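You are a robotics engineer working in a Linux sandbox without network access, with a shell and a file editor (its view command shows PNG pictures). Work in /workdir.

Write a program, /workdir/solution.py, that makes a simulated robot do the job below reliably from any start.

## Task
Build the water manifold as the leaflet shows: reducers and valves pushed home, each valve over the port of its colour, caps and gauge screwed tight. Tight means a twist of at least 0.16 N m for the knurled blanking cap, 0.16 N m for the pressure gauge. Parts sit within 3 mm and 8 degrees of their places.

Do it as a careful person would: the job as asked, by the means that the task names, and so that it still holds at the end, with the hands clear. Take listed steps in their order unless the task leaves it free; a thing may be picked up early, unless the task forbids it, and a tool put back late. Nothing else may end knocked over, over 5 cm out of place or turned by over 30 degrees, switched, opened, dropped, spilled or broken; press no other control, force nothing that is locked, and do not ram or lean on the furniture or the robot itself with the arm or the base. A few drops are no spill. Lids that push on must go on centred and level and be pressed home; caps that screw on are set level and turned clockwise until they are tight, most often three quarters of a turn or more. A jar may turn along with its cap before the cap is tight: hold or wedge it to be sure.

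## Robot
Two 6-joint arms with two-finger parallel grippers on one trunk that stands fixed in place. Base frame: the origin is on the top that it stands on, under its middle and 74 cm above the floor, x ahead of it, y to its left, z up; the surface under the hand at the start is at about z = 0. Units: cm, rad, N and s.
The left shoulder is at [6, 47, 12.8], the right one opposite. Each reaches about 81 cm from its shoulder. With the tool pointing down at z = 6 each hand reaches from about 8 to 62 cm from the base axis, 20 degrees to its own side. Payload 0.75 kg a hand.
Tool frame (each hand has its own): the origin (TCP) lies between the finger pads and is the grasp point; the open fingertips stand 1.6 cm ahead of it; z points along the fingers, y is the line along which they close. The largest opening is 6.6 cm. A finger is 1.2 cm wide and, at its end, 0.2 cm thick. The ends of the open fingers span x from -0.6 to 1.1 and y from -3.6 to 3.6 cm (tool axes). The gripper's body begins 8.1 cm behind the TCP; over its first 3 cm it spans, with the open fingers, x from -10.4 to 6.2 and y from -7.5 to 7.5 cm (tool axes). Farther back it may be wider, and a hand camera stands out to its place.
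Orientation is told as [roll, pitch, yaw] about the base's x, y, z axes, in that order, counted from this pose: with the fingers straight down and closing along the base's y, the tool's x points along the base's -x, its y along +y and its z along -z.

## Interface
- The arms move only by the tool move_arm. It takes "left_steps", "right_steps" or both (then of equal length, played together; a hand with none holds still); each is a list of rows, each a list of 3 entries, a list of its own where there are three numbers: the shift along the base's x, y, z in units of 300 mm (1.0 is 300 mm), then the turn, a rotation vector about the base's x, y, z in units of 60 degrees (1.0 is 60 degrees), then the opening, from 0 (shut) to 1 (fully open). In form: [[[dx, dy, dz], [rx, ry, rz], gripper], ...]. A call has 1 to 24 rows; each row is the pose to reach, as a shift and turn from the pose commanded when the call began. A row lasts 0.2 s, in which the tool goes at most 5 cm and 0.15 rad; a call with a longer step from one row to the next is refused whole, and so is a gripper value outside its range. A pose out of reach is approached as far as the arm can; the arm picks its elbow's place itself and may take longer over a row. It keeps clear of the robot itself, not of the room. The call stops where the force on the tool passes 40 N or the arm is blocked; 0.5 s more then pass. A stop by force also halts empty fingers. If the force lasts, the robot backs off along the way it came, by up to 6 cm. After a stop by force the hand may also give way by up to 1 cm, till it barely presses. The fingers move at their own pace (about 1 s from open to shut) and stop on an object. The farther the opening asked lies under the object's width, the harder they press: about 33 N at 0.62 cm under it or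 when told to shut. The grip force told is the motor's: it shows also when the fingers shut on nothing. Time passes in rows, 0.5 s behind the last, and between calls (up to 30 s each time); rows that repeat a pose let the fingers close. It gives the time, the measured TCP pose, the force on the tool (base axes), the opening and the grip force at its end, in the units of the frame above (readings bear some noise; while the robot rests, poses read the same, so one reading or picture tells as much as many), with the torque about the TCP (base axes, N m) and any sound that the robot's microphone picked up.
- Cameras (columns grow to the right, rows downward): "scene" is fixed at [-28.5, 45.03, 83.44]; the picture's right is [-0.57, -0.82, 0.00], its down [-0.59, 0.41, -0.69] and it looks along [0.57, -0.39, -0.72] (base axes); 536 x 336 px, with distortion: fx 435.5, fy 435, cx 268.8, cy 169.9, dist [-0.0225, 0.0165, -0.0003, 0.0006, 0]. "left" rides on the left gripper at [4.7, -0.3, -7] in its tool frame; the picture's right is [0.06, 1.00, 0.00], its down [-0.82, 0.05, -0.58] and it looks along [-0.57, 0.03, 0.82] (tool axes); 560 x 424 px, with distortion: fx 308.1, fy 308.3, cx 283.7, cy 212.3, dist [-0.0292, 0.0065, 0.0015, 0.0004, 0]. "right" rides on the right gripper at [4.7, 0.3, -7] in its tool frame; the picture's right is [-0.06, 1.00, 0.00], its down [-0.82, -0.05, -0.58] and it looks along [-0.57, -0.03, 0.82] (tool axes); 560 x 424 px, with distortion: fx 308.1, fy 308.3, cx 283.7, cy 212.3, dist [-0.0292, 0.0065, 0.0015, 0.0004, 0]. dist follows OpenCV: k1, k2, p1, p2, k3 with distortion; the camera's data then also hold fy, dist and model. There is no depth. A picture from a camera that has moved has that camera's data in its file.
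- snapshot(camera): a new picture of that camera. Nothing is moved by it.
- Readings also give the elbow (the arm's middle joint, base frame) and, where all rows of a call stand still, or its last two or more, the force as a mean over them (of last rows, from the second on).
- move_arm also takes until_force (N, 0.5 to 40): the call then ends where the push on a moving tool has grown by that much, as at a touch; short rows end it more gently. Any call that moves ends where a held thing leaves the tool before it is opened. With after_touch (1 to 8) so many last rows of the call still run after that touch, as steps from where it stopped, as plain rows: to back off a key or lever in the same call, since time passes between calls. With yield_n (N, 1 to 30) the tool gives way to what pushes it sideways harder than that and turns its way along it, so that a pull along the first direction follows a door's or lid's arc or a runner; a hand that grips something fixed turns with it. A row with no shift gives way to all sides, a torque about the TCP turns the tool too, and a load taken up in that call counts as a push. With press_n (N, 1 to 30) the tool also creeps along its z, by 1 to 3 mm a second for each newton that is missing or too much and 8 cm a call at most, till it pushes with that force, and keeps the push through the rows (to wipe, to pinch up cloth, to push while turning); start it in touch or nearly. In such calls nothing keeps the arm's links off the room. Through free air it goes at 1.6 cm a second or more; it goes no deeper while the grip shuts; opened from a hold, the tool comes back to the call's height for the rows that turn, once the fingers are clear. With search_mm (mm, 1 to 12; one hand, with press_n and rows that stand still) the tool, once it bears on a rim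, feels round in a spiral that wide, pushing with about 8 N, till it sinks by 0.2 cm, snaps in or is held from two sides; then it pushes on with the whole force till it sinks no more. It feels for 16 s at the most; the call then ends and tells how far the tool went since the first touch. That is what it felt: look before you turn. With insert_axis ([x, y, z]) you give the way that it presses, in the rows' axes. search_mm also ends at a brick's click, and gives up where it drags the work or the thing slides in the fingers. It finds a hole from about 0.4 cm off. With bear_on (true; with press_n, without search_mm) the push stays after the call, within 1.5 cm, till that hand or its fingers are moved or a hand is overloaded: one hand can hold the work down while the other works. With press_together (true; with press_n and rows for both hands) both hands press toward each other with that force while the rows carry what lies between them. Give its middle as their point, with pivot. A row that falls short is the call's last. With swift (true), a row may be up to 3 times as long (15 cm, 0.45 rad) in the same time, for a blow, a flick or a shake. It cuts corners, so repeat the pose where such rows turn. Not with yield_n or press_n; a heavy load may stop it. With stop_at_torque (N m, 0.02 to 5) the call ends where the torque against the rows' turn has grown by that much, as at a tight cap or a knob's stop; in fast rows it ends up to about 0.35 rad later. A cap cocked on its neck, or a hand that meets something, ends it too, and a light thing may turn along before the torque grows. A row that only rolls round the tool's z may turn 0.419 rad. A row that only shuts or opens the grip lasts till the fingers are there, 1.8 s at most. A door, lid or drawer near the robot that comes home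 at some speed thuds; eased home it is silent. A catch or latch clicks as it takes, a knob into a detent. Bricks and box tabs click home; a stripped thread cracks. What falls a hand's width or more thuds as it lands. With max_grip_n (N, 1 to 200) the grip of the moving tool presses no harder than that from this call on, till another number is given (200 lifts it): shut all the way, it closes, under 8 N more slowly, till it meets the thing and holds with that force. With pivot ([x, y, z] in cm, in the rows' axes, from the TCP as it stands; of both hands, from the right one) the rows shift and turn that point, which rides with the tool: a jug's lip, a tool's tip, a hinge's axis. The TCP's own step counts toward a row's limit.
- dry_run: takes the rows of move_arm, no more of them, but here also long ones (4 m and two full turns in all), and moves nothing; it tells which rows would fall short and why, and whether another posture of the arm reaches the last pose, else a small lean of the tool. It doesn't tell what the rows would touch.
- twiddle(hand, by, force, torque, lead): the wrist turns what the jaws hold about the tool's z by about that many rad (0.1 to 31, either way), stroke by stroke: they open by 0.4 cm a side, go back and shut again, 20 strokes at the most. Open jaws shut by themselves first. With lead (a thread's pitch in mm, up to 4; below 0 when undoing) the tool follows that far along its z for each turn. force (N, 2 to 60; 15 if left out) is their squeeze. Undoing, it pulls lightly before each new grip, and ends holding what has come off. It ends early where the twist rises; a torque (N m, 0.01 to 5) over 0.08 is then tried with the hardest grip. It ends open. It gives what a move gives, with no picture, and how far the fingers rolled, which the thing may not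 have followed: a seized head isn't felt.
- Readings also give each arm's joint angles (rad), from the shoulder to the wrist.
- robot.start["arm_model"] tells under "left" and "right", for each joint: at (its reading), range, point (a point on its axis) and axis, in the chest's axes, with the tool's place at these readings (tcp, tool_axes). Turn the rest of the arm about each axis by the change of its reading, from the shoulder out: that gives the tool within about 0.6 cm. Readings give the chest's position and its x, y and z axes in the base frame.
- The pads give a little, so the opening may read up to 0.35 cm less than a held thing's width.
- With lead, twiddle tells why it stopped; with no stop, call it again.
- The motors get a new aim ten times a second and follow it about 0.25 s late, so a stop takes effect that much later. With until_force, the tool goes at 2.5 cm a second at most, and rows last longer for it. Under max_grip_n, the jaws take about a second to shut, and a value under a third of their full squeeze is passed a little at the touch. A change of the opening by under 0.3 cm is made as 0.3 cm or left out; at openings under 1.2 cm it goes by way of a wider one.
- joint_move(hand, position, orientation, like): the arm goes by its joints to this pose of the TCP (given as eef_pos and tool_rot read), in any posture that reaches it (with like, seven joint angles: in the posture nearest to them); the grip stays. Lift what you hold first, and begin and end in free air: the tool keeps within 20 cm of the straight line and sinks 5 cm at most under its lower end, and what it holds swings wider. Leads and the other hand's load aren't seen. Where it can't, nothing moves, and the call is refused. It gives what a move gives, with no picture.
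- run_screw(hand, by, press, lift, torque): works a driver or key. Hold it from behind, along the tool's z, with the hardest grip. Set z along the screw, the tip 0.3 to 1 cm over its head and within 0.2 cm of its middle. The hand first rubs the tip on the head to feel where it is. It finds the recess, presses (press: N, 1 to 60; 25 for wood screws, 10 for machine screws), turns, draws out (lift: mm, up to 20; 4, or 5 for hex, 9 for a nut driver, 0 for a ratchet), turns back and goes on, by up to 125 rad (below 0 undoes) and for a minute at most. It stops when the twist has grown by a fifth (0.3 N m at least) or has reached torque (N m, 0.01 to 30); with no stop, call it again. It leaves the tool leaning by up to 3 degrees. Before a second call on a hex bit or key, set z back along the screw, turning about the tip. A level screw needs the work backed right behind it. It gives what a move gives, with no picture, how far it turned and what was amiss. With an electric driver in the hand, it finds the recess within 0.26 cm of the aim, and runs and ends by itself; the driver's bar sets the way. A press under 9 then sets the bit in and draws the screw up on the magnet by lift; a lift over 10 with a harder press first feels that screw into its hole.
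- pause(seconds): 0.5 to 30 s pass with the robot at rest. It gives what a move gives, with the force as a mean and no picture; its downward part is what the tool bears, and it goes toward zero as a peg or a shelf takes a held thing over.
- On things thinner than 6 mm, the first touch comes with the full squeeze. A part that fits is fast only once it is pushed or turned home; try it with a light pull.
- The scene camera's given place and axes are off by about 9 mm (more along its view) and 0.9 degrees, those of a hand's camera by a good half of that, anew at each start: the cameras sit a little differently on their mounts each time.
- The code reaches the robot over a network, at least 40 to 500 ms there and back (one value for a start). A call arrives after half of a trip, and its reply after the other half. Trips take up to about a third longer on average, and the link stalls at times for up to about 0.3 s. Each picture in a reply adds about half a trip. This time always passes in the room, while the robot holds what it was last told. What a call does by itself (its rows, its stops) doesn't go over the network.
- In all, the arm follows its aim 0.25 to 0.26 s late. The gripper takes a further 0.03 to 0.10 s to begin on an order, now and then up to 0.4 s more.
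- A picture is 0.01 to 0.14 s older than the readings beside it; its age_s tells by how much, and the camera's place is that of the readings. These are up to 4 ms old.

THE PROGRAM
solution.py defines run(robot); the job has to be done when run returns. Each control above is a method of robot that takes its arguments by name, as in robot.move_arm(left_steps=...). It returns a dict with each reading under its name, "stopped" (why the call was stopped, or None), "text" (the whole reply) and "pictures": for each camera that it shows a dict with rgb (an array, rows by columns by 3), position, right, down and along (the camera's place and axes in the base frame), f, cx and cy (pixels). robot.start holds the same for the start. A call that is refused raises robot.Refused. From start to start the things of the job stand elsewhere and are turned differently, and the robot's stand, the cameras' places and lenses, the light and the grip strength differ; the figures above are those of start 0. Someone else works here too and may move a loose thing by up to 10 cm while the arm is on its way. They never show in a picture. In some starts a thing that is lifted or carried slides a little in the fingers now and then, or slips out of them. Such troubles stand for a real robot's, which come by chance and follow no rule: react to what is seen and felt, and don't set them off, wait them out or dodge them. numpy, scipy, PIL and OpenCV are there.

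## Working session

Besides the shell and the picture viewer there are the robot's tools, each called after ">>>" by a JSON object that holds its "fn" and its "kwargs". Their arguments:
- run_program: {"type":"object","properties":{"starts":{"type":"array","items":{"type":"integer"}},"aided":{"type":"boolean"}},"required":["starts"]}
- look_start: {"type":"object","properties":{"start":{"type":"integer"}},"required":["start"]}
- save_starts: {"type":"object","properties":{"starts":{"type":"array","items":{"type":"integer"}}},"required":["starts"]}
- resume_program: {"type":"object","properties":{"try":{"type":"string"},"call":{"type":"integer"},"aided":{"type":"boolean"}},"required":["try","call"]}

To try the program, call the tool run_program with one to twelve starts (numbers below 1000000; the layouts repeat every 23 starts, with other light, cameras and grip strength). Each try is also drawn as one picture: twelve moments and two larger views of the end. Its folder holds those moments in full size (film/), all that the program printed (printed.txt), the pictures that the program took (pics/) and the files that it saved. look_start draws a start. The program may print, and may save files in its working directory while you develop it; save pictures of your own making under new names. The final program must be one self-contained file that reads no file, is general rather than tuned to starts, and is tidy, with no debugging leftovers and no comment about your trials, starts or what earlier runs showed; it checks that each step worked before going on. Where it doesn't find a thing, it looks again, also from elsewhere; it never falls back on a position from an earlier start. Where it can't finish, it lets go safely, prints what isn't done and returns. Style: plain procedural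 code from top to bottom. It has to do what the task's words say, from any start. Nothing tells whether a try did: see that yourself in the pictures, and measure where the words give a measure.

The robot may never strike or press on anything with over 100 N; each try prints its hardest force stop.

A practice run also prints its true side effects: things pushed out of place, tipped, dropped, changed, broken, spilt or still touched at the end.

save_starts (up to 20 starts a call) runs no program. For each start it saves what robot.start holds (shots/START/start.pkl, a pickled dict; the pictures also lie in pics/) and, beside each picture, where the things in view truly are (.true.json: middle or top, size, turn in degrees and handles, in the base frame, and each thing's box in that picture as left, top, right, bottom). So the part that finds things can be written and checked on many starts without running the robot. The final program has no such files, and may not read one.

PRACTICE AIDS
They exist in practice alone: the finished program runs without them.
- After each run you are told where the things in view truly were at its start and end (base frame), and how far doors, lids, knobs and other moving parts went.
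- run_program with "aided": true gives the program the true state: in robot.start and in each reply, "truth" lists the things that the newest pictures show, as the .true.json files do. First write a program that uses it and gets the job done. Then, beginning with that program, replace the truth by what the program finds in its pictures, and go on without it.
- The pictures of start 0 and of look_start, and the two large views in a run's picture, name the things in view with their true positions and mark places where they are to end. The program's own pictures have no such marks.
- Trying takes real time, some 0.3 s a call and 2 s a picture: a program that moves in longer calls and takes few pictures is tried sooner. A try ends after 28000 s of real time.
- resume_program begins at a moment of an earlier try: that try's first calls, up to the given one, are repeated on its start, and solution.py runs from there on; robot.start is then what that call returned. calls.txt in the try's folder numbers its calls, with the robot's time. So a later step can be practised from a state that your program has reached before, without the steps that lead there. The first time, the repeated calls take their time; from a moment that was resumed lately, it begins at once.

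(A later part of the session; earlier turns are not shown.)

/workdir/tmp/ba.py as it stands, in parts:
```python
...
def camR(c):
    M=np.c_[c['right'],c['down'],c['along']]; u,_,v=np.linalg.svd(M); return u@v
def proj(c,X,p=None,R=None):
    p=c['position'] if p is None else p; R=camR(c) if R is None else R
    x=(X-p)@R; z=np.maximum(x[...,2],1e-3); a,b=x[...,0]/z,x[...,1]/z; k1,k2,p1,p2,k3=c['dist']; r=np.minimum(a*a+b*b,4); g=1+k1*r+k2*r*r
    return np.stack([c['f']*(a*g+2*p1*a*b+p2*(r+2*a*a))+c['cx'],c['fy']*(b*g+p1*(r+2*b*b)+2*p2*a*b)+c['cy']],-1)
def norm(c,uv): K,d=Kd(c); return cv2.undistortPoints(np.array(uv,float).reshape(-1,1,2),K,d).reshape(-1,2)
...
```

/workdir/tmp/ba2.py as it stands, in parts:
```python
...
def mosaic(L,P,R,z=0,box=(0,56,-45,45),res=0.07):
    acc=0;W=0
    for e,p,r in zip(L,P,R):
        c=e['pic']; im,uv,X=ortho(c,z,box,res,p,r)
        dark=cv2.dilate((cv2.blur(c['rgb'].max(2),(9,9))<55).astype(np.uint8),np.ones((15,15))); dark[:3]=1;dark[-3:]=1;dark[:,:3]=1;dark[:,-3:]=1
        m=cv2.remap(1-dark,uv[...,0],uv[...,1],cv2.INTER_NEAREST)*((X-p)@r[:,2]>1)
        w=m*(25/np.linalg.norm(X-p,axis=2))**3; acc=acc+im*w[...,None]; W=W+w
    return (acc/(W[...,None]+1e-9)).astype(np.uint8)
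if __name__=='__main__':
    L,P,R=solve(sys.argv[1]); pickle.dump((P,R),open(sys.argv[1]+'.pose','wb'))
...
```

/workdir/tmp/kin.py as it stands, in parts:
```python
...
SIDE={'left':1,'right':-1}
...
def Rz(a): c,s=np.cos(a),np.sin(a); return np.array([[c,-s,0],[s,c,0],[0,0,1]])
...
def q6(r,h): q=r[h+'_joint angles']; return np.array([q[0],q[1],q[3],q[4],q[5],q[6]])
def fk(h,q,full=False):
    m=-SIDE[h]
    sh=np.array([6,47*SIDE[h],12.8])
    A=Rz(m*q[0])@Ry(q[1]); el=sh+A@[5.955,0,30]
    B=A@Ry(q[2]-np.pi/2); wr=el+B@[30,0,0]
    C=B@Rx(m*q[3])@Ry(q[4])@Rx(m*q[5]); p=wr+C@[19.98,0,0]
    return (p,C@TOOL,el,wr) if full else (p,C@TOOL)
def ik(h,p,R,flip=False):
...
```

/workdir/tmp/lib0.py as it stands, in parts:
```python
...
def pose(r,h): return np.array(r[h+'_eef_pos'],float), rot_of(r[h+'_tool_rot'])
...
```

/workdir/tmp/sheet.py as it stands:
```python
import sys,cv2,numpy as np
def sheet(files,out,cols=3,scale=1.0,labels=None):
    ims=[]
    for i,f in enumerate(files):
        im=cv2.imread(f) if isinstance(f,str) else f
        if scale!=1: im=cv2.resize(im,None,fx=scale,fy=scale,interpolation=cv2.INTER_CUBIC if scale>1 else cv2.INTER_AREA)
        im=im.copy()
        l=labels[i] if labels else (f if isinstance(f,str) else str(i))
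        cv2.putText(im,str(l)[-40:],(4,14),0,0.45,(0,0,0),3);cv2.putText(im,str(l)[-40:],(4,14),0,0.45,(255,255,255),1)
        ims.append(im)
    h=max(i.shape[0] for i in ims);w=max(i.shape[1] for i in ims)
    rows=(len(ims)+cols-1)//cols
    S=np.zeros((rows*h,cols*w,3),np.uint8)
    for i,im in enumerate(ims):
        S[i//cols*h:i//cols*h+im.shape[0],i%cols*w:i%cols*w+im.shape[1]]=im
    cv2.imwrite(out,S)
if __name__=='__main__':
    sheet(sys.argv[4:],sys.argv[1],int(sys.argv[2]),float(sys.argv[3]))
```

View /workdir/tmp/a.png

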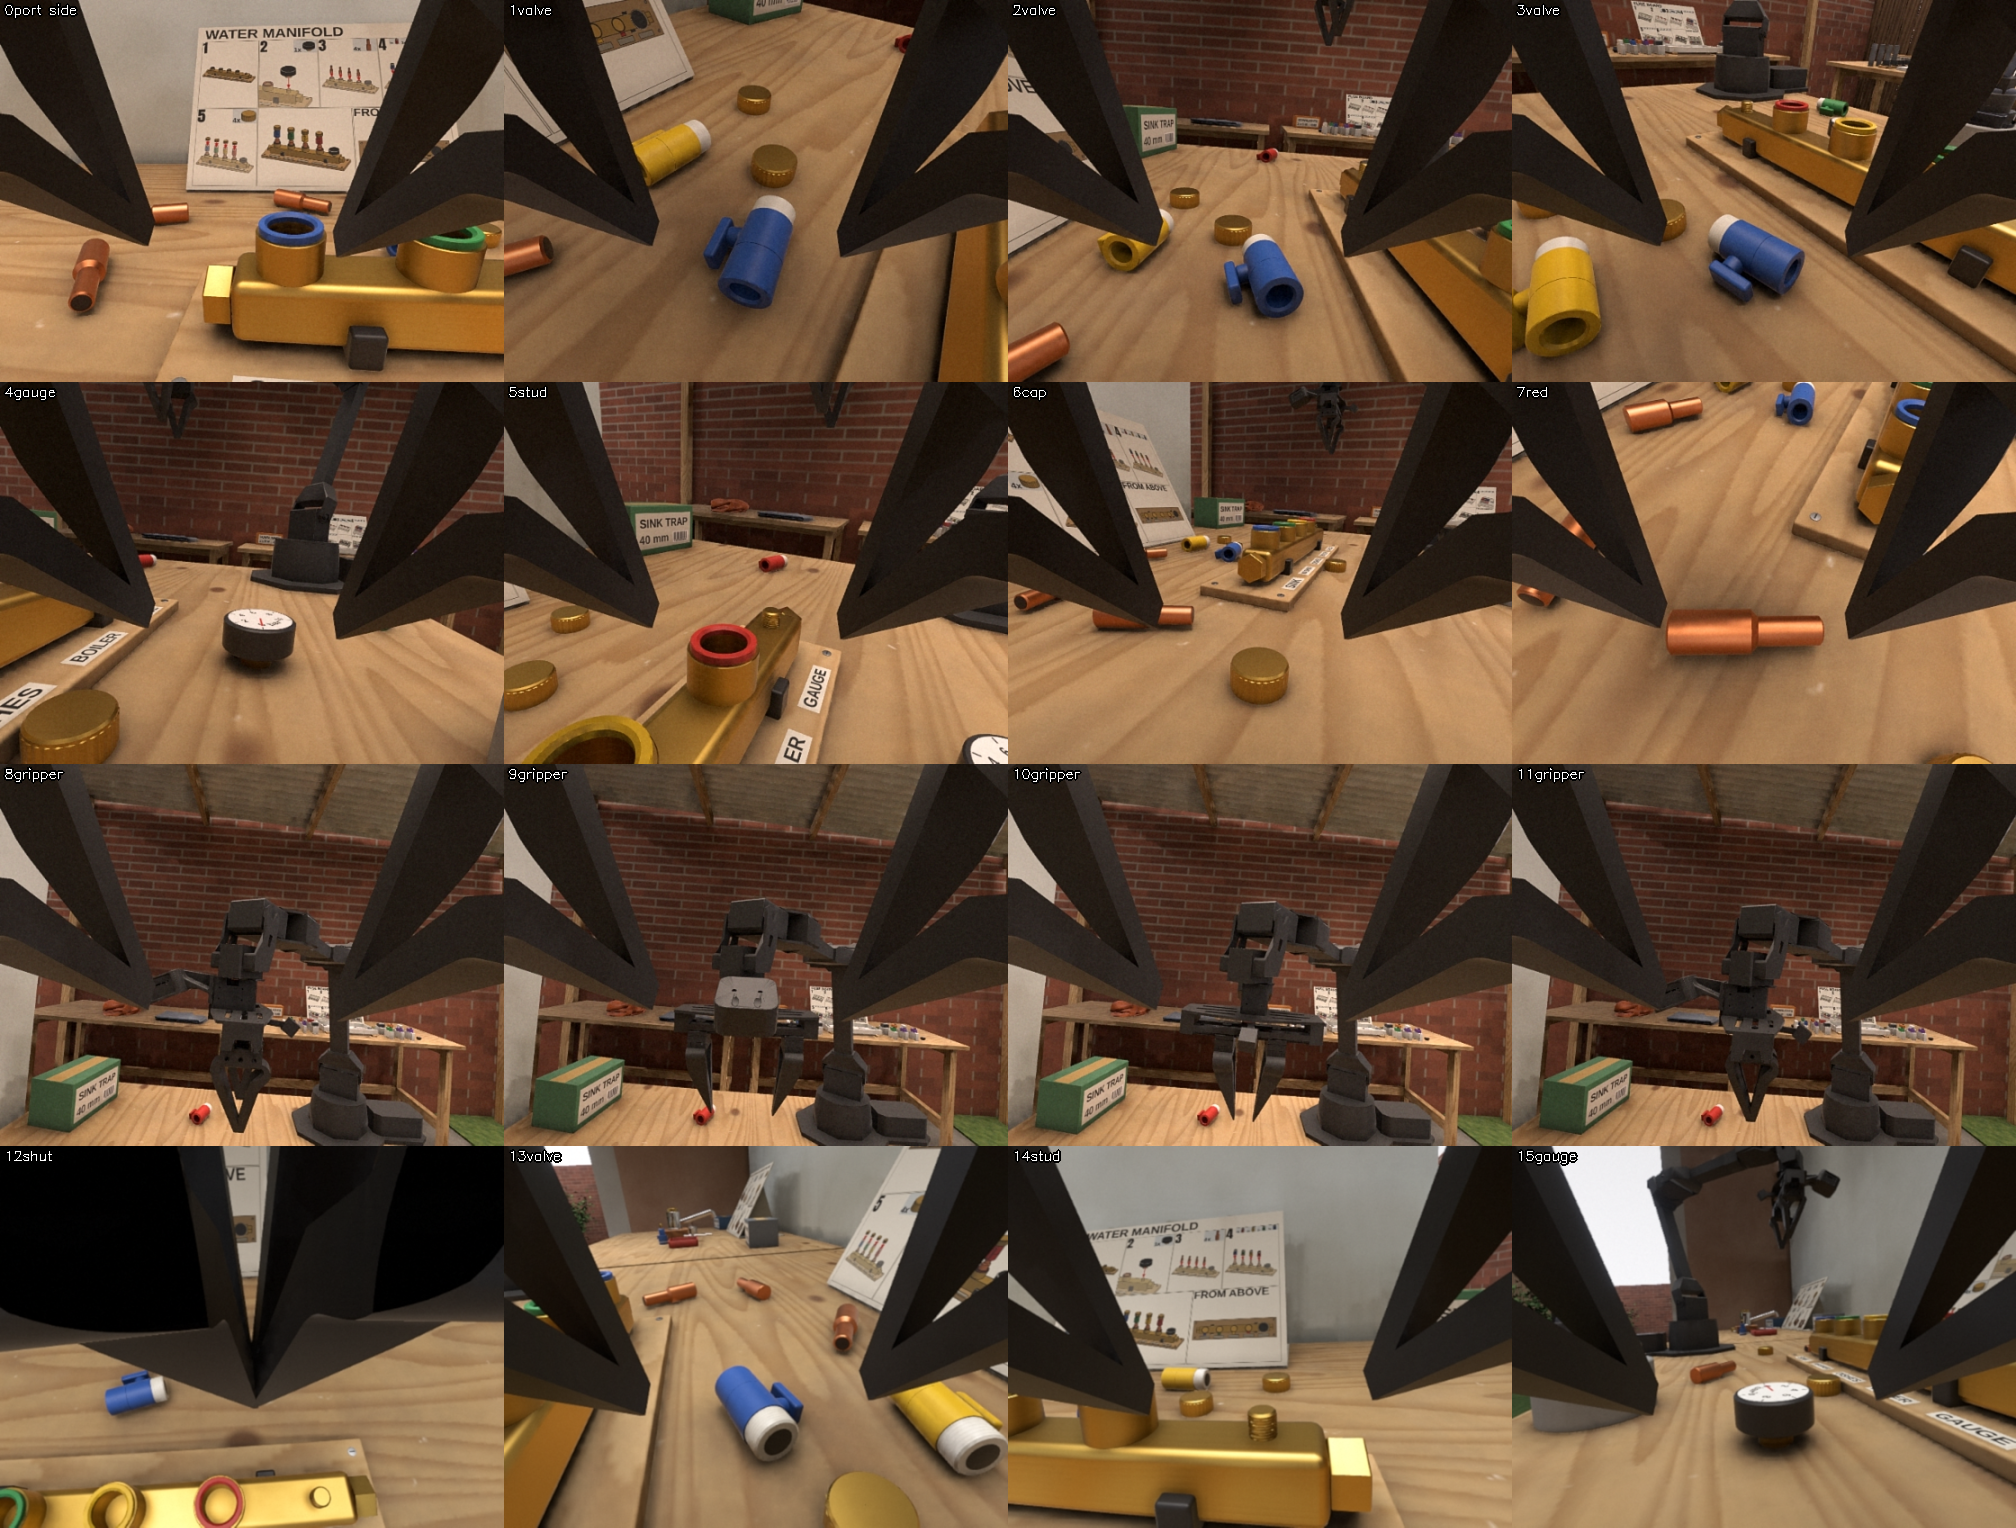

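```bash
cd /workdir/tmp; cat > meas.py <<'E'
from ba2 import *
from kin import *
from lib0 import pose
np.set_printoptions(suppress=True,linewidth=200,precision=3)
CAL={'left':([-2.1,-0.22,0.28,4.16,1.48,-0.88],[-0.04,0,-0.58],[-0.41,-0.17,2.83]),'right':([0.16,0.13,-0.25,-0.71,0.25,1.74],[-0.91,-0.04,0.86],[-0.21,-0.44,-1.66])}
def campose(e):
    h=e['h']; dq,t,w=CAL[h]; tp,tR=pose(e['r'],h); p,Q=fk(h,ik(h,tp,tR)+np.radians(dq))
    return p+Q@(np.array([4.7,-.27*SIDE[h],-7])+t), Q@Rot.from_rotvec(np.radians(w)).as_matrix()@tR.T@camR(e['pic'])
L=pickle.load(open('../runs/005_start0/log.pkl','rb')); P,R=pickle.load(open('../runs/005_start0/log.pkl.pose2','rb'))
L7=pickle.load(open('../runs/007_start0/log.pkl','rb'))
def edges(img,uv,n,reach):
    t=np.arange(-reach-1,reach+1.01,.5); g=(uv[:,None]+t[None,:,None]*n[:,None]).astype(np.float32)
    pr=cv2.remap(img,g[...,0],g[...,1],cv2.INTER_LINEAR); s=np.linalg.norm(pr[:,2:]-pr[:,:-2],axis=2); t=t[1:-1]
    w=s*np.exp(-.5*(t/reach)**2); k=np.clip(w.argmax(1),1,len(t)-2); i=np.arange(len(k))
    a,b,c=s[i,k-1],s[i,k],s[i,k+1]; d=np.clip(.5*(a-c)/np.minimum(a-2*b+c,-1e-6),-1,1)
    good=(b>6)&(pr.max(2).min(1)>45)&(uv>3).all(1)&(uv<[556,420]).all(1)
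    return t[k]+.5*d,good
def fit(model,x0,views,reaches=(6,4,3,2,2)):
    x=np.array(x0,float); IM=[cv2.GaussianBlur(c['rgb'].astype(np.float32),(0,0),.7) for c,_,_ in views]
    for reach in reaches:
        obs=[]
        for (c,p,r),img in zip(views,IM):
            X,T=model(x,p); uv=proj(c,X,p,r); t=proj(c,X+.01*T,p,r)-uv; n=np.c_[t[:,1],-t[:,0]]; n/=np.linalg.norm(n,axis=1)[:,None]+1e-9
            d,g=edges(img,uv,n,reach); g&=(X-p)@r[:,2]>3; obs.append((uv+d[:,None]*n,n,g))
        f=lambda x: np.concatenate([((proj(c,model(x,p)[0],p,r)-u)*n).sum(1)[g] for (c,p,r),(u,n,g) in zip(views,obs)]+[(x-x0)*.1])
        s=least_squares(f,x,loss='cauchy',f_scale=reach/4); x=s.x
    return x,np.median(abs(s.fun)),len(s.fun)
A=np.linspace(0,2*np.pi,40,endpoint=False)
def circ(x,p): return np.c_[x[0]+x[3]*np.cos(A),x[1]+x[3]*np.sin(A),0*A+x[2]],np.c_[-np.sin(A),np.cos(A),0*A]
def rect(x,p):
    s=np.linspace(-.8,.8,8); o=np.ones(8); z=0*s
    X=np.r_[np.c_[o,s,z],np.c_[-o,s,z],np.c_[s,o,z],np.c_[s,-o,z]]*[x[3]/2,x[4]/2,1]; T=np.repeat([[0,1,0],[0,1,0],[1,0,0],[1,0,0]],8,0)
    return X@Rz(x[5]).T+x[:3],T@Rz(x[5]).T
V=[(e['pic'],p,r) for e,p,r in zip(L,P,R)]
if __name__=='__main__':
    from sheet import sheet
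    sheet([mosaic(L,P,R,z,(22,35,-23,21),.05)[:,:,::-1] for z in (1.2,4.6,5.2,5.8,6.4,7,7.6,8.2)],'a.png',2,1,[1.2,4.6,5.2,5.8,6.4,7,7.6,8.2])
E
python3 meas.py
```

```text
(no output)
```

View /workdir/tmp/a.png

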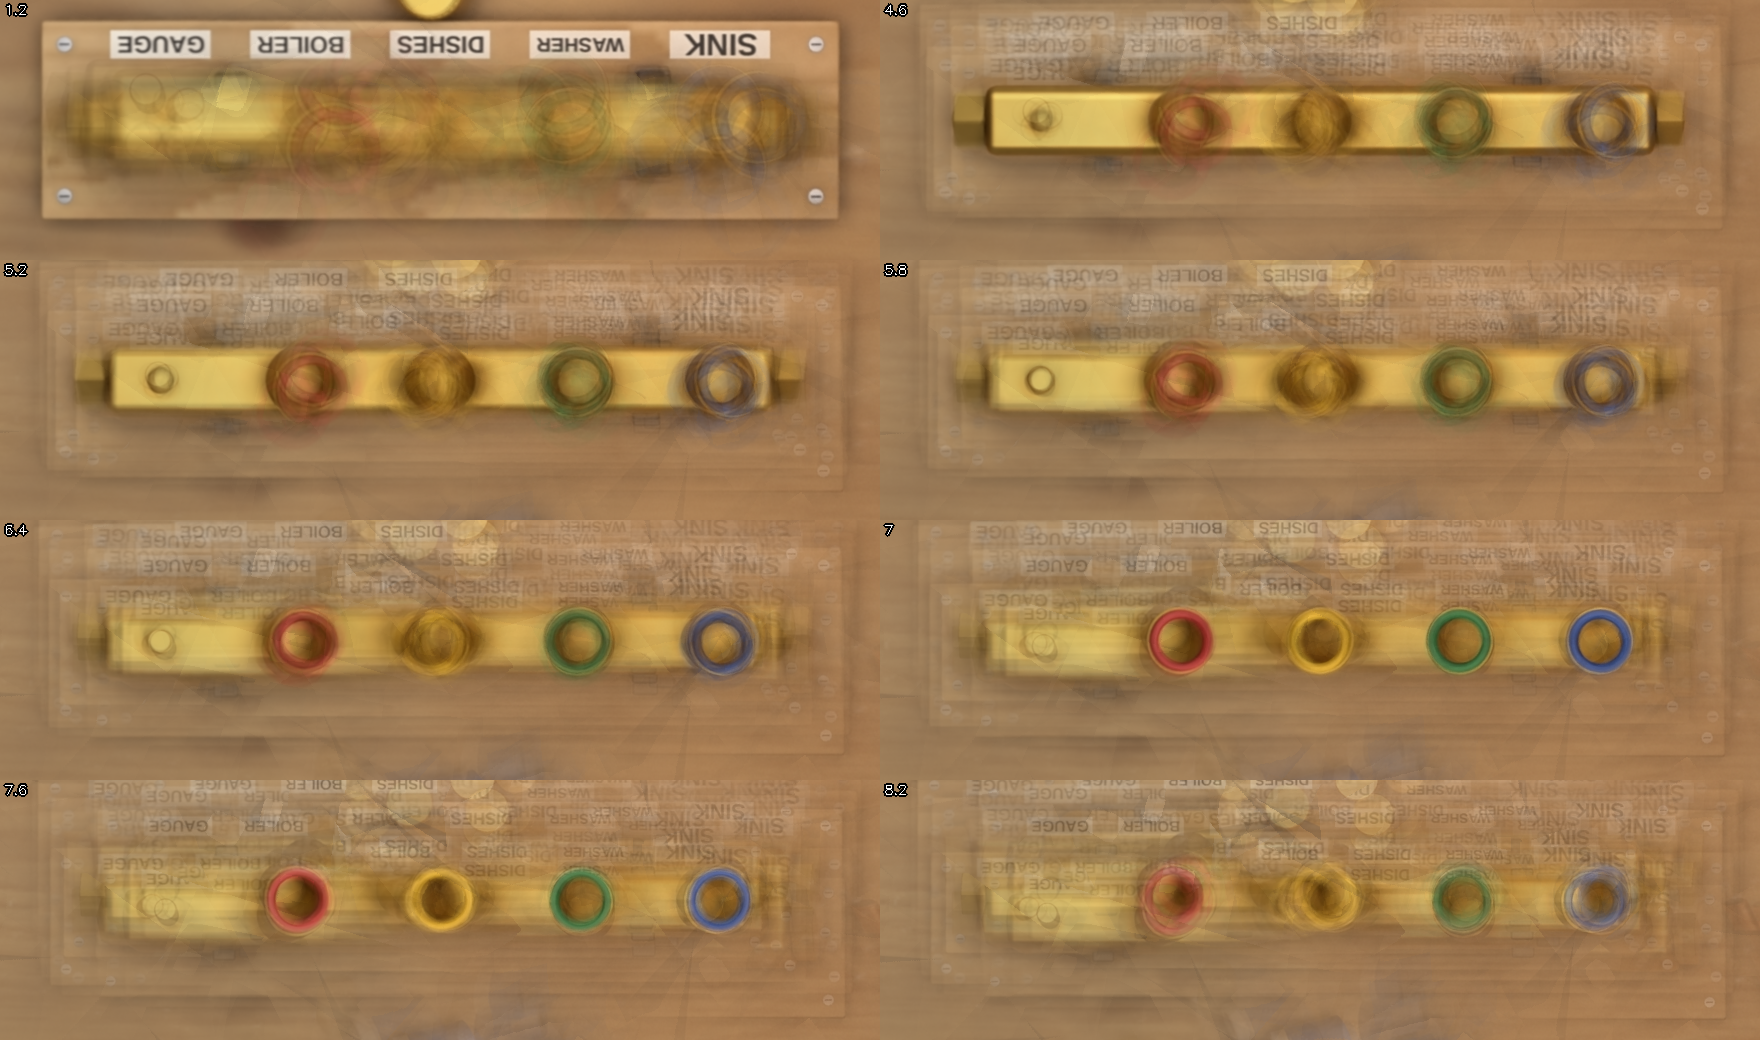

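```bash
cd /workdir/tmp; cat > meas2.py <<'E'
from meas import *
for k,y in enumerate([-15,-8,-1,6,13]):
    print('label',*fit(rect,[24.25,y,1.2,1.4,5,0],V,(3,2,2)))
    if k: print('ring out',*fit(circ,[28.07,y,7.2,1.55],V,(3,2,2))); print('ring in',*fit(circ,[28.07,y,7.2,1.14],V,(3,2,2)))
print('stud',*fit(circ,[28,-15,5.9,.6],V,(3,2,2)))
print('board',*fit(rect,[28,-1,1.2,9.9,39.9,0],V,(3,2,2)))
for x in (24.22,31.8):
  for y in (-19.8,17.8): print('screw',*fit(circ,[x,y,1.3,.38],V,(3,2,2)))
print('cap',*fit(circ,[21.3,-1.5,1.6,1.55],V,(3,2,2)))
print('dial',*fit(circ,[14.2,-10.6,3.2,2.25],V,(3,2,2)))
# side views rectified to a vertical plane through the axis
def plane(e,o,u,v,w,h,res=.02,pr=None):
    p,r=campose(e) if pr is None else pr; a=np.arange(-w,w,res); b=np.arange(-h,h,res); X=np.array(o)+a[None,:,None]*np.array(u)-b[:,None,None]*np.array(v)
    uv=proj(e['pic'],X,p,r).astype(np.float32); im=cv2.remap(e['pic']['rgb'],uv[...,0],uv[...,1],cv2.INTER_CUBIC)[:,:,::-1].copy()
    for k in np.arange(-4,4.1,.5):
        c=(255,255,255) if k%1==0 else (255,255,0)
        for m in np.arange(-4,4.1,.5): cv2.circle(im,(int((k+w)/res),int((m+h)/res)),1,c if m%1==0 else (255,255,0),-1)
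    return im
def side(e,o):
    p,r=campose(e); d=np.array(o)-p; u=np.cross(d,[0,0,1]); return plane(e,o,u/np.linalg.norm(u),[0,0,1],4,4)
def lying(e,o,yaw):
    p,r=campose(e); a=np.array([np.cos(np.radians(yaw)),np.sin(np.radians(yaw)),0]); v=np.cross(np.array(o)-p,a); return plane(e,o,a,v/np.linalg.norm(v),4,4)
from sheet import sheet
ims=[side(L7[0],[28.07,13,6]),side(L7[14],[28,-15,5]),side(L7[15],[14.2,-10.6,2]),side(L7[6],[21.5,30,1]),lying(L7[7],[32.4,27.4,1.0],-153),
 plane(L[9],[38.7,.65,1.35],[.225,-.974,0],[.974,.225,0],4,4,pr=(P[9],R[9])),plane(L[27],[38.7,.65,1.35],[.225,-.974,0],[.974,.225,0],4,4,pr=(P[27],R[27])),
 plane(L7[2],np.array([38.7,.65,1.35])-2.8*np.array([.225,-.974,0]),[-.974,-.225,0],[0,0,1],4,4),plane(L7[13],np.array([38.7,.65,1.35])+2.8*np.array([.225,-.974,0]),[.974,.225,0],[0,0,1],4,4),lying(L7[3],[38.7,.65,1.35],-77)]
sheet(ims,'a.png',5)
E
python3 meas2.py
```

```text
label [ 24.196 -15.      1.213   1.416   5.014  -0.   ] 0.16639863135345098 653
label [24.197 -8.008  1.217  1.415  5.007  0.   ] 0.16831562273548667 713
ring out [27.997 -8.002  7.34   1.537] 0.39779911533694073 784
ring in [28.001 -8.012  7.221  1.128] 0.3987407760936792 735
label [24.198 -1.026  1.219  1.409  4.992  0.001] 0.21776273412739824 713
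ring out [28.004 -1.018  7.358  1.536] 0.43751657534791794 744
ring in [28.002 -1.012  7.238  1.115] 0.33923262930118636 678
label [24.205  5.974  1.236  1.407  5.014 -0.001] 0.20782674564317066 780
ring out [27.996  5.971  7.344  1.557] 0.4737983231711939 902
ring in [28.014  5.984  7.235  1.116] 0.4084868538385284 628
label [24.204 12.972  1.235  1.395  5.009  0.001] 0.23721395689318353 804
ring out [28.003 12.97   7.331  1.558] 0.4546047157064199 915
ring in [27.998 12.973  7.257  1.114] 0.46320100360486105 590
stud [ 27.995 -15.006   6.137   0.529] 0.3195986093704747 753
board [27.984 -1.014  1.084  9.895 39.842 -0.   ] 0.24998916523454212 726
screw [ 24.198 -19.79    1.255   0.362] 0.3339410807708891 771
screw [24.196 17.769  1.279  0.362] 0.2670893722606904 879
screw [ 31.771 -19.783   1.295   0.369] 0.2853341929886475 813
screw [31.782 17.759  1.271  0.365] 0.2846916176194244 912
cap [21.317 -1.509  1.571  1.527] 0.2766784442297207 782
dial [ 14.245 -10.608   3.197   2.22 ] 0.15844704691675332 279
```

View /workdir/tmp/a.png

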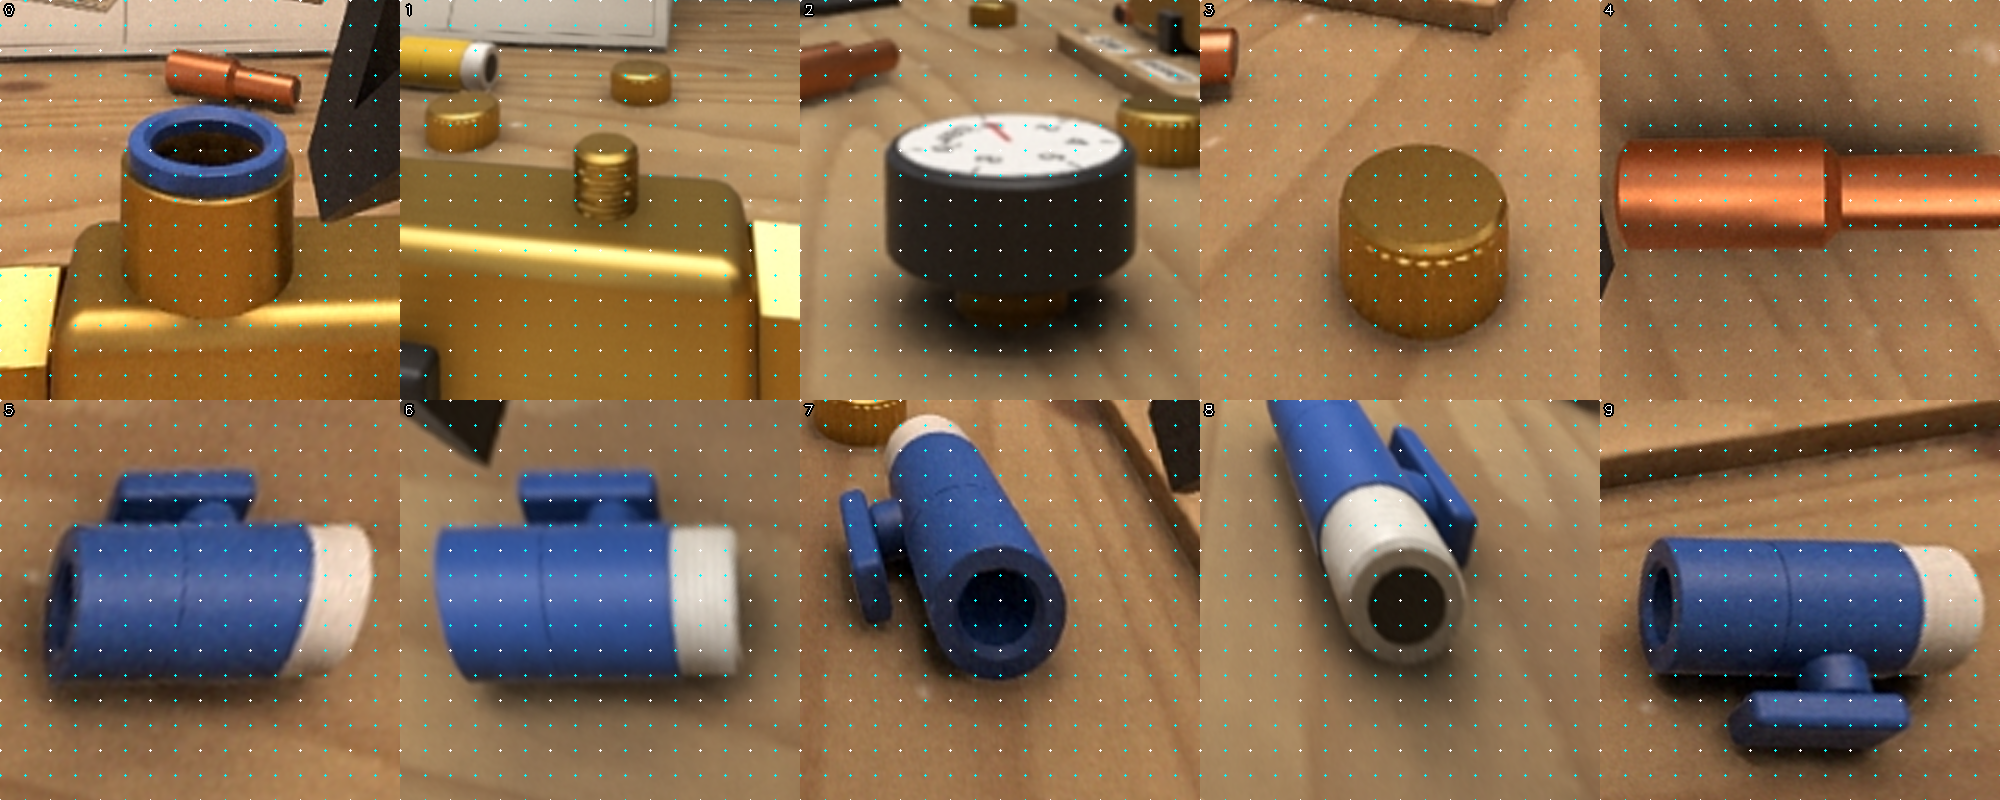

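```bash
cd /workdir/tmp
cat > fr2.py <<'E'
from ba2 import *
from kin import *
from lib0 import pose
np.set_printoptions(suppress=True,linewidth=200,precision=3)
def jac(h,q):
    p,R=fk(h,q); J=[]
    for j in range(6):
        a,B=fk(h,q+np.eye(6)[j]*1e-5); J.append(np.r_[(a-p)/100,Rot.from_matrix(B@R.T).as_rotvec()]/1e-5)
    return np.array(J)
for run in ('005_start0','005_start23'):
  L=pickle.load(open(f'../runs/{run}/log.pkl','rb'))
  for h in SIDE:
    I=[i for i,e in enumerate(L) if e['h']==h]
    E=np.array([np.degrees(ik(h,*pose(L[i]['r'],h))-ik(h,*L[i]['cmd'])) for i in I])
    T=np.array([jac(h,q6(L[i]['r'],h))@np.r_[L[i]['r'][h+'_contact_force'],L[i]['r'][h+'_moment']] for i in I])
    print(run,h,'tau abs',np.percentile(abs(T),75,axis=0))
    print('    slope deg/Nm',np.array([np.polyfit(T[:,j],E[:,j],1)[0] for j in range(6)]),'res',np.array([np.std(E[:,j]-np.polyval(np.polyfit(T[:,j],E[:,j],1),T[:,j])) for j in range(6)]))
    P,R=pickle.load(open(f'../runs/{run}/log.pkl.pose2','rb'))
    MT=np.mean([pose(L[i]['r'],h)[1].T@(L[i]['pic']['position']-pose(L[i]['r'],h)[0]) for i in I],0); MR=Rot.from_matrix([pose(L[i]['r'],h)[1].T@camR(L[i]['pic']) for i in I]).mean().as_matrix()
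    print('    mount',MT,MR.T.ravel())
    for mode in ('pose','cam','joints'):
        Q=[]
        for i in I:
            c=L[i]['pic']; tR=camR(c)@MR.T
            Q.append(ik(h,*pose(L[i]['r'],h)) if mode=='pose' else ik(h,c['position']-tR@MT,tR) if mode=='cam' else q6(L[i]['r'],h))
        def res(x):
            out=[]
            for i,q in zip(I,Q):
                p,A=fk(h,q+x[:6]); out+=[p+A@(MT+x[6:9])-P[i],Rot.from_matrix(A@Rot.from_rotvec(x[9:12]).as_matrix()@MR@R[i].T).as_rotvec()*25]
            return np.r_[np.concatenate(out),x*.01]
        s=least_squares(res,np.zeros(12),loss='soft_l1',f_scale=.1); print('    ',mode,np.median(abs(s.fun[:-12].reshape(-1,6)),0))
E
python3 fr2.py
```

```text
005_start0 left tau abs [0.695 1.25  4.62  0.335 2.895 0.037]
    slope deg/Nm [-0.002 -0.346  0.141  0.33  -0.074  0.012] res [0.354 0.68  0.422 0.739 0.52  0.573]
    mount [ 4.721 -0.232 -7.044] [ 0.06   0.998  0.001 -0.817  0.049 -0.575 -0.574  0.033  0.818]
     pose [0.116 0.064 0.055 0.06  0.061 0.029]
     cam [0.109 0.057 0.045 0.053 0.058 0.031]
     joints [0.101 0.058 0.051 0.066 0.078 0.036]
005_start0 right tau abs [0.656 1.389 4.171 0.26  2.815 0.047]
    slope deg/Nm [-0.194 -0.014  0.136 -0.65  -0.017 -7.253] res [0.42  0.763 0.827 0.956 0.806 0.558]
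    mount [ 4.694  0.265 -7.006] [-0.06   0.998  0.001 -0.817 -0.049 -0.574 -0.573 -0.035  0.819]
     pose [0.031 0.045 0.037 0.031 0.019 0.026]
     cam [0.025 0.039 0.039 0.029 0.021 0.013]
     joints [0.03  0.047 0.043 0.043 0.034 0.024]
005_start23 left tau abs [0.699 1.333 4.292 0.242 2.829 0.042]
    slope deg/Nm [-0.03  -0.158  0.184  0.753 -0.108 -0.003] res [0.359 0.853 0.607 0.752 0.598 0.523]
    mount [ 4.751 -0.339 -7.052] [ 0.059  0.998 -0.001 -0.817  0.048 -0.575 -0.574  0.035  0.818]
     pose [0.094 0.076 0.041 0.061 0.068 0.027]
     cam [0.113 0.074 0.052 0.063 0.068 0.027]
     joints [0.088 0.067 0.043 0.055 0.077 0.025]
005_start23 right tau abs [0.718 1.395 4.113 0.233 2.655 0.045]
    slope deg/Nm [-0.253 -0.02   0.128 -0.749 -0.004 -4.588] res [0.437 0.728 0.885 0.898 0.802 0.645]
    mount [ 4.762  0.303 -6.991] [-0.06   0.998 -0.001 -0.816 -0.05  -0.575 -0.574 -0.034  0.818]
     pose [0.032 0.036 0.029 0.029 0.023 0.027]
     cam [0.023 0.033 0.042 0.037 0.03  0.018]
     joints [0.026 0.047 0.029 0.032 0.029 0.03 ]
```

```bash
cd /workdir/tmp; cat > fr3.py <<'E'
from kin import *
from lib0 import *
import re
np.set_printoptions(suppress=True,linewidth=200,precision=3)
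def jac(h,q):
    p,R,el,wr=fk(h,q,True); J=[]
    for j in range(6):
        a,B,_,w=fk(h,q+np.eye(6)[j]*1e-5,True); J.append(np.r_[(a-p)/100,(w-wr)/100,Rot.from_matrix(B@R.T).as_rotvec()]/1e-5)
    return np.array(J)
for run in ('005_start0',):
  L=pickle.load(open(f'../runs/{run}/log.pkl','rb'))
  for h in SIDE:
    I=[i for i,e in enumerate(L) if e['h']==h]
    E=np.array([np.degrees(ik(h,*pose(L[i]['r'],h))-ik(h,*L[i]['cmd'])) for i in I])
    for nm,sl in (('tcp',slice(0,3)),('wrist',slice(3,6))):
        T=np.array([np.r_[(jac(h,q6(L[i]['r'],h))[:,sl]@L[i]['r'][h+'_contact_force'])[:3],(jac(h,q6(L[i]['r'],h))[:,6:]@L[i]['r'][h+'_moment'])[3:]] for i in I])
        print(h,nm,'tau',np.percentile(abs(T),75,axis=0),'slope',np.array([np.polyfit(T[:,j],E[:,j],1)[0] for j in range(6)]),'res',np.array([np.std(E[:,j]-np.polyval(np.polyfit(T[:,j],E[:,j],1),T[:,j])) for j in range(6)]))
    print(np.c_[E,T][:14].round(2))
E
python3 fr3.py
```

```text
left tcp tau [0.75  1.335 4.87  0.103 0.346 0.037] slope [-0.014 -0.323  0.137  2.414  1.193  0.012] res [0.354 0.661 0.415 0.715 0.414 0.573]
left wrist tau [0.265 2.083 1.856 0.103 0.346 0.037] slope [0.203 0.316 0.347 2.414 1.193 0.012] res [0.351 0.396 0.453 0.715 0.414 0.573]
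[[-0.14 -0.1   0.4   0.96  0.07 -0.17  0.03 -2.03  1.45  0.09 -0.3  -0.02]
 [ 0.63  1.64 -0.91 -0.87  1.23 -0.29 -0.03  2.67 -1.77 -0.03  0.3  -0.01]
 [-0.21 -0.61  0.77  0.22 -0.03 -0.   -0.27 -1.74  0.32 -0.1   0.31  0.04]
 [ 0.47  1.92 -1.06 -0.88  1.12  0.35 -0.25  3.07 -0.51 -0.03  0.3   0.03]
 [ 0.37 -0.04 -0.15 -0.92  0.54  0.88 -0.31 -1.21 -1.93  0.09  0.34  0.03]
 [ 0.2   0.77 -0.4  -0.17 -0.44  0.34 -0.05  2.89 -0.99  0.1  -0.29  0.04]
 [ 0.42  0.05 -0.12 -1.27  0.99  0.75 -0.03 -1.62  1.06 -0.05  0.34 -0.04]
 [ 0.06  0.33 -0.25  0.24  0.37  0.2  -0.45  1.84 -1.73  0.1   0.28  0.05]
 [ 0.54  0.24  0.34 -0.99  0.57  0.37  0.26 -1.39  1.96 -0.06 -0.34 -0.03]
 [ 0.28 -0.5   0.91 -0.73 -0.42  0.69 -0.01 -1.4   1.93 -0.12 -0.34  0.02]
 [-0.44  0.5  -0.46  0.55  0.62 -0.27  0.01  2.34 -1.69  0.1   0.36  0.  ]
 [ 0.14 -0.52  0.42 -0.14  0.04 -0.01  0.11 -1.34  1.83 -0.1  -0.35  0.01]
 [ 0.59  0.95 -1.03 -1.36  0.99  1.28 -0.02  1.95 -1.69  0.11  0.33  0.05]
 [ 0.33 -0.42  0.51 -0.78  0.06  0.82  0.23 -1.66  1.68  0.08 -0.28 -0.  ]]
right tcp tau [0.726 1.733 4.5   0.148 0.382 0.047] slope [-0.196 -0.057  0.13   2.783  0.679 -7.253] res [0.418 0.76  0.828 0.892 0.773 0.558]
right wrist tau [0.266 2.321 1.713 0.148 0.382 0.047] slope [ 0.127  0.25   0.321  2.783  0.679 -7.253] res [0.431 0.588 0.836 0.892 0.773 0.558]
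[[-0.52 -0.44 -0.31  1.08  0.85 -0.01  0.05 -1.17  1.84  0.15 -0.42 -0.05]
 [ 0.37 -0.53  0.35 -0.86  0.42  0.18  0.05 -1.61  1.56  0.17 -0.08 -0.05]
 [ 0.52  0.59 -0.93 -1.31  0.67  1.46  0.    2.37 -1.54 -0.15  0.38 -0.06]
 [-0.12 -1.34  1.66  0.14 -0.68 -0.07 -0.4  -1.8   1.58  0.13 -0.21  0.09]
 [-0.29  0.17 -0.6   0.18  0.24 -0.2  -0.11  2.87 -0.28 -0.07 -0.37  0.03]
 [-0.5  -0.09 -0.35  0.88  1.96 -0.39  0.46 -1.73  1.26 -0.14  0.36 -0.01]
 [-0.47  0.45 -1.45  1.52  1.87  0.08  0.37 -0.66  1.84  0.12 -0.39 -0.05]
 [ 0.09  0.4   0.01 -0.57  0.29  0.01 -0.14  3.42 -1.07 -0.12  0.33 -0.02]
 [ 0.04  0.95  0.52 -0.11  0.14  0.25 -0.03  2.29  1.18  0.15  0.35  0.05]
 [ 0.2  -1.14  1.4  -0.29 -0.71  0.07 -0.2  -1.12  1.77  0.12 -0.4   0.02]
 [ 0.22 -0.29  0.22 -0.94  0.    0.97  0.1   2.31 -0.93 -0.17  0.18 -0.04]
 [-0.33 -0.06  0.16  0.7   0.44  0.52 -0.02  2.63  1.48  0.11 -0.36  0.01]
 [ 0.22 -1.22  0.81 -0.28  0.33 -0.02 -0.02 -1.65  1.21  0.1   0.28 -0.01]
 [-0.57 -0.78  0.7   0.95  0.6  -0.71  0.01 -1.6   1.1  -0.13  0.34 -0.04]]
```

```bash
cd /workdir; mkdir -p src; cat > src/10_arm.py <<'E'
import cv2
import numpy as np
from scipy.optimize import least_squares
from scipy.spatial.transform import Rotation

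# ---------------------------------------------------------------- kinematics

SIDE = {"left": 1, "right": -1}
OTHER = {"left": "right", "right": "left"}
UP = np.array([0.0, 0.0, 1.0])
TOOL_DOWN = np.diag([-1.0, 1.0, -1.0])
FLANGE = np.array([[0.0, 0.0, 1.0], [0.0, 1.0, 0.0], [-1.0, 0.0, 0.0]])
UPPER_ARM, ELBOW_OFFSET, FOREARM, HAND = 30.0, 5.955, 30.0, 19.98
JOINT_LOW = np.array([-2.9, -1.6, 0.42, -2.0, 0.25, -2.95])
JOINT_HIGH = np.array([2.9, 1.15, 2.9, 2.0, 2.13, 2.95])
FULL_OPENING = 6.6
FRICTION = np.array([0.27, 2.0, 1.75, 0.11, 0.34, 0.04])  # N m a joint
SOFTNESS = np.radians([0.8, 0.33, 0.33, 2.5, 1.1, 5.0])  # rad per N m


def turn(vector):
    return cv2.Rodrigues(np.asarray(vector, float))[0]


def turn_x(angle):
    return turn([angle, 0, 0])


def turn_y(angle):
    return turn([0, angle, 0])


def turn_z(angle):
    return turn([0, 0, angle])


def turn_vector(rot):
    return cv2.Rodrigues(np.ascontiguousarray(rot))[0].ravel()


def unit(vector):
    vector = np.asarray(vector, float)
    return vector / (np.linalg.norm(vector, axis=-1, keepdims=True) + 1e-12)


def shoulder(hand):
    return np.array([6.0, 47.0 * SIDE[hand], 12.8])


def links(hand, q):
    """Elbow, wrist, TCP, tool axes and joint axes at the six joint angles."""
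    sign = -SIDE[hand]
    upper = turn_z(sign * q[0]) @ turn_y(q[1])
    elbow = shoulder(hand) + upper @ [ELBOW_OFFSET, 0, UPPER_ARM]
    fore = upper @ turn_y(q[2] - np.pi / 2)
    wrist = elbow + FOREARM * fore[:, 0]
    bent = fore @ turn_x(sign * q[3]) @ turn_y(q[4])
    rot = bent @ turn_x(sign * q[5]) @ FLANGE
    axes = np.array([sign * UP, upper[:, 1], upper[:, 1], sign * fore[:, 0], bent[:, 1], sign * bent[:, 0]])
    return elbow, wrist, wrist + HAND * rot[:, 2], rot, axes


def forward(hand, q):
    return links(hand, q)[2:4]


def inverse(hand, pos, rot):
    """Joint angles (elbow up, wrist bent down) for a pose; the arm stretches toward one that is too far."""
    sign = -SIDE[hand]
    wrist = pos - HAND * rot[:, 2] - shoulder(hand)
    upper, skew = np.hypot(ELBOW_OFFSET, UPPER_ARM), np.arctan2(ELBOW_OFFSET, UPPER_ARM)
    bend = np.arccos(np.clip((wrist @ wrist - upper**2 - FOREARM**2) / (2 * upper * FOREARM), -1, 1))
    waist = np.arctan2(wrist[1], wrist[0])
    lift = np.arctan2(np.hypot(wrist[0], wrist[1]), wrist[2]) - skew
    lift -= np.arctan2(FOREARM * np.sin(bend), upper + FOREARM * np.cos(bend))
    m = (turn_z(waist) @ turn_y(lift + bend + skew - np.pi / 2)).T @ rot @ FLANGE.T
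    return np.array([sign * waist, lift, bend + skew, sign * np.arctan2(m[1, 0], -m[2, 0]),
                     np.arccos(np.clip(m[0, 0], -1, 1)), sign * np.arctan2(m[0, 1], m[0, 2])])


def read_pose(reply, hand):
    rot = Rotation.from_euler("xyz", reply[hand + "_tool_rot"]).as_matrix() @ TOOL_DOWN
    return np.array(reply[hand + "_eef_pos"], float), rot


def joints(job, hand):
    """True joint angles: the readings plus the calibrated offsets."""
    return inverse(hand, *read_pose(job["reply"], hand)) + job[hand]["offset"]


def tool_pose(job, hand):
    return forward(hand, joints(job, hand))


def joints_for(hand, pos, rot):
    """Joint angles for a pose, or None where the arm can't take it with room to spare."""
    q = inverse(hand, np.asarray(pos, float), rot)
    return q if np.all(q > JOINT_LOW) and np.all(q < JOINT_HIGH) else None


def joint_lag(job, hand):
    """How far each joint stands off its motor's aim, reckoned from the force and torque readings."""
    elbow, wrist, _, _, axes = links(hand, joints(job, hand))
    force, moment = job["reply"][hand + "_contact_force"], job["reply"][hand + "_moment"]
    levers = (wrist - [shoulder(hand), shoulder(hand), elbow]) / 100
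    return SOFTNESS * np.r_[np.cross(axes[:3], levers) @ force, axes[3:] @ moment]


# ---------------------------------------------------------------- moving


def send(job, hand, rows, **options):
    job["reply"] = job["robot"].move_arm(**{hand + "_steps": rows}, **options)
    return job["reply"]


def row(job, hand, shift=(0, 0, 0), spin=(0, 0, 0)):
    return [[float(v) / 30 for v in shift], [float(v) / (np.pi / 3) for v in spin], job[hand]["grip"]]


def rows_through(job, hand, aims):
    """Rows that take the motors' aim through these true joint angles."""
    offset = job[hand]["offset"]
    pos0, rot0 = forward(hand, joints(job, hand) - offset - joint_lag(job, hand))
    poses = [forward(hand, q - offset) for q in aims]
    return [row(job, hand, pos - pos0, turn_vector(rot @ rot0.T)) for pos, rot in poses]


def steps_between(hand, start, goal, stride=3.5):
    """Joint angles from start to goal, each a permitted row after the one before."""
    fine = np.linspace(start, goal, 9)
    poses = [forward(hand, q) for q in fine]
    longest = max(max(np.linalg.norm(b[0] - a[0]) / stride, np.linalg.norm(turn_vector(b[1] @ a[1].T)) / 0.11)
                  for a, b in zip(poses, poses[1:]))
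    return list(np.linspace(start, goal, int(8 * longest) + 2)[1:])


def nudge(job, hand, goal, **options):
    """A short move in which each joint is aimed past its friction and then left at ease."""
    start = joints(job, hand)
    lead = 0.85 * FRICTION * SOFTNESS * np.clip((goal - start) / np.radians(0.08), -1, 1)
    aims = [q + lead for q in [start] + steps_between(hand, start, goal, 1.0)[:18] + [goal] * 3] + [goal]
    return send(job, hand, rows_through(job, hand, aims), **options)


def settle(job, hand, pos, rot, tolerance=0.1, tries=6):
    """Bring the tool to a pose nearby, to within the tolerance (cm)."""
    goal = inverse(hand, pos, rot)
    for _ in range(tries):
        at, axes = tool_pose(job, hand)
        if np.linalg.norm(at - pos) < tolerance and np.linalg.norm(turn_vector(axes @ rot.T)) < 0.1 * tolerance:
            return True
        if nudge(job, hand, goal)["stopped"]:
            return False
    return np.linalg.norm(tool_pose(job, hand)[0] - pos) < 3 * tolerance


def follow(job, hand, waypoints, stride=3.5):
    """Go through joint-space waypoints; False where the arm was stopped."""
    aims, last = [], joints(job, hand)
    for q in waypoints:
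        aims += steps_between(hand, last, q, stride)
        last = q
    aims.append(last)
    for first in range(0, len(aims), 24):
        if send(job, hand, rows_through(job, hand, aims[first:first + 24]))["stopped"]:
            return False
    return True
E
cat src/10_arm.py > solution.py; cat >> solution.py <<'E'
np.set_printoptions(suppress=True,linewidth=200,precision=2)
def run(robot):
    out=open('out.txt','w')
    job=dict(robot=robot,reply=robot.start,left=dict(offset=np.zeros(6),grip=1.),right=dict(offset=np.zeros(6),grip=1.))
    rng=np.random.default_rng(0)
    for h in ('right','left'):
        s=SIDE[h]
        for P in ([28,5*s,17.],[30,30*s,12]):
            P=np.array(P,float); R=TOOL_DOWN
            follow(job,h,[inverse(h,P,R)]); print(h,'arr',tool_pose(job,h)[0]-P,file=out)
            for k in range(4):
                T=P+(rng.normal(size=3)*.25 if k<3 else [0,0,-2]); s_=''
                for i in range(4 if k<3 else 2):
                    nudge(job,h,inverse(h,T,R)); p,Q=tool_pose(job,h); s_+=' %s %.1f'%((p-T)*10,np.degrees(np.linalg.norm(turn_vector(Q@R.T))))
                print(s_,np.degrees(joint_lag(job,h)),file=out)
E
```

```text
(no output)
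```

>>> {"fn": "run_program", "kwargs": {"starts": [4], "aided": true}}

```text
start 4: the program ran to its end; ended at 117 s after 60 calls; force stops 0; side effects: none; picture: runs/008_start4/film.png
truly, at the start (base frame, cm): copper reducer middle [44.9, 37.9, 1.1], turned -170.0 degrees; blue valve middle [36.1, 8.7, 1.2], turned -17.0 degrees; knurled blanking cap middle [28.6, 39.7, 0.8], turned -178.0 degrees; copper reducer middle [19.6, 30.6, 1.1], turned 74.0 degrees; green valve middle [44.3, 4.3, 1.2], turned -119.0 degrees; knurled blanking cap middle [42.2, 22.5, 0.8], turned 159.0 degrees; copper reducer middle [48.0, 49.7, 1.1], turned 89.0 degrees; yellow valve middle [36.7, -22.1, 1.2], turned 17.0 degrees; copper reducer middle [9.9, 27.6, 1.1], turned 177.0 degrees; red valve middle [16.1, 4.8, 1.2], turned -10.0 degrees; knurled blanking cap middle [40.3, -12.5, 0.8], turned 137.0 degrees; pressure gauge middle [20.0, -12.0, 1.6], turned -11.0 degrees; sink trap carton middle [68.0, -36.0, 5.0], turned -97.0 degrees
truly, at the end (base frame, cm): copper reducer middle [44.9, 37.9, 1.1], turned -170.0 degrees; blue valve middle [36.1, 8.7, 1.2], turned -17.0 degrees; knurled blanking cap middle [28.6, 39.7, 0.8], turned -178.0 degrees; copper reducer middle [19.6, 30.6, 1.1], turned 74.0 degrees; green valve middle [44.3, 4.3, 1.2], turned -119.0 degrees; knurled blanking cap middle [42.2, 22.5, 0.8], turned 159.0 degrees; copper reducer middle [48.0, 49.7, 1.1], turned 89.0 degrees; yellow valve middle [36.7, -22.1, 1.2], turned 17.0 degrees; knurled blanking cap middle [30.9, -34.9, 0.8], turned -97.0 degrees; copper reducer middle [9.9, 27.6, 1.1], turned 177.0 degrees; red valve middle [16.1, 4.8, 1.2], turned -10.0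 degrees; knurled blanking cap middle [40.3, -12.5, 0.8], turned 137.0 degrees; pressure gauge middle [20.0, -12.0, 1.6], turned -11.0 degrees; sink trap carton middle [68.0, -36.0, 5.0], turned -97.0 degrees; leaflet middle [65.8, 3.0, 13.3], turned -91.0 degrees
```

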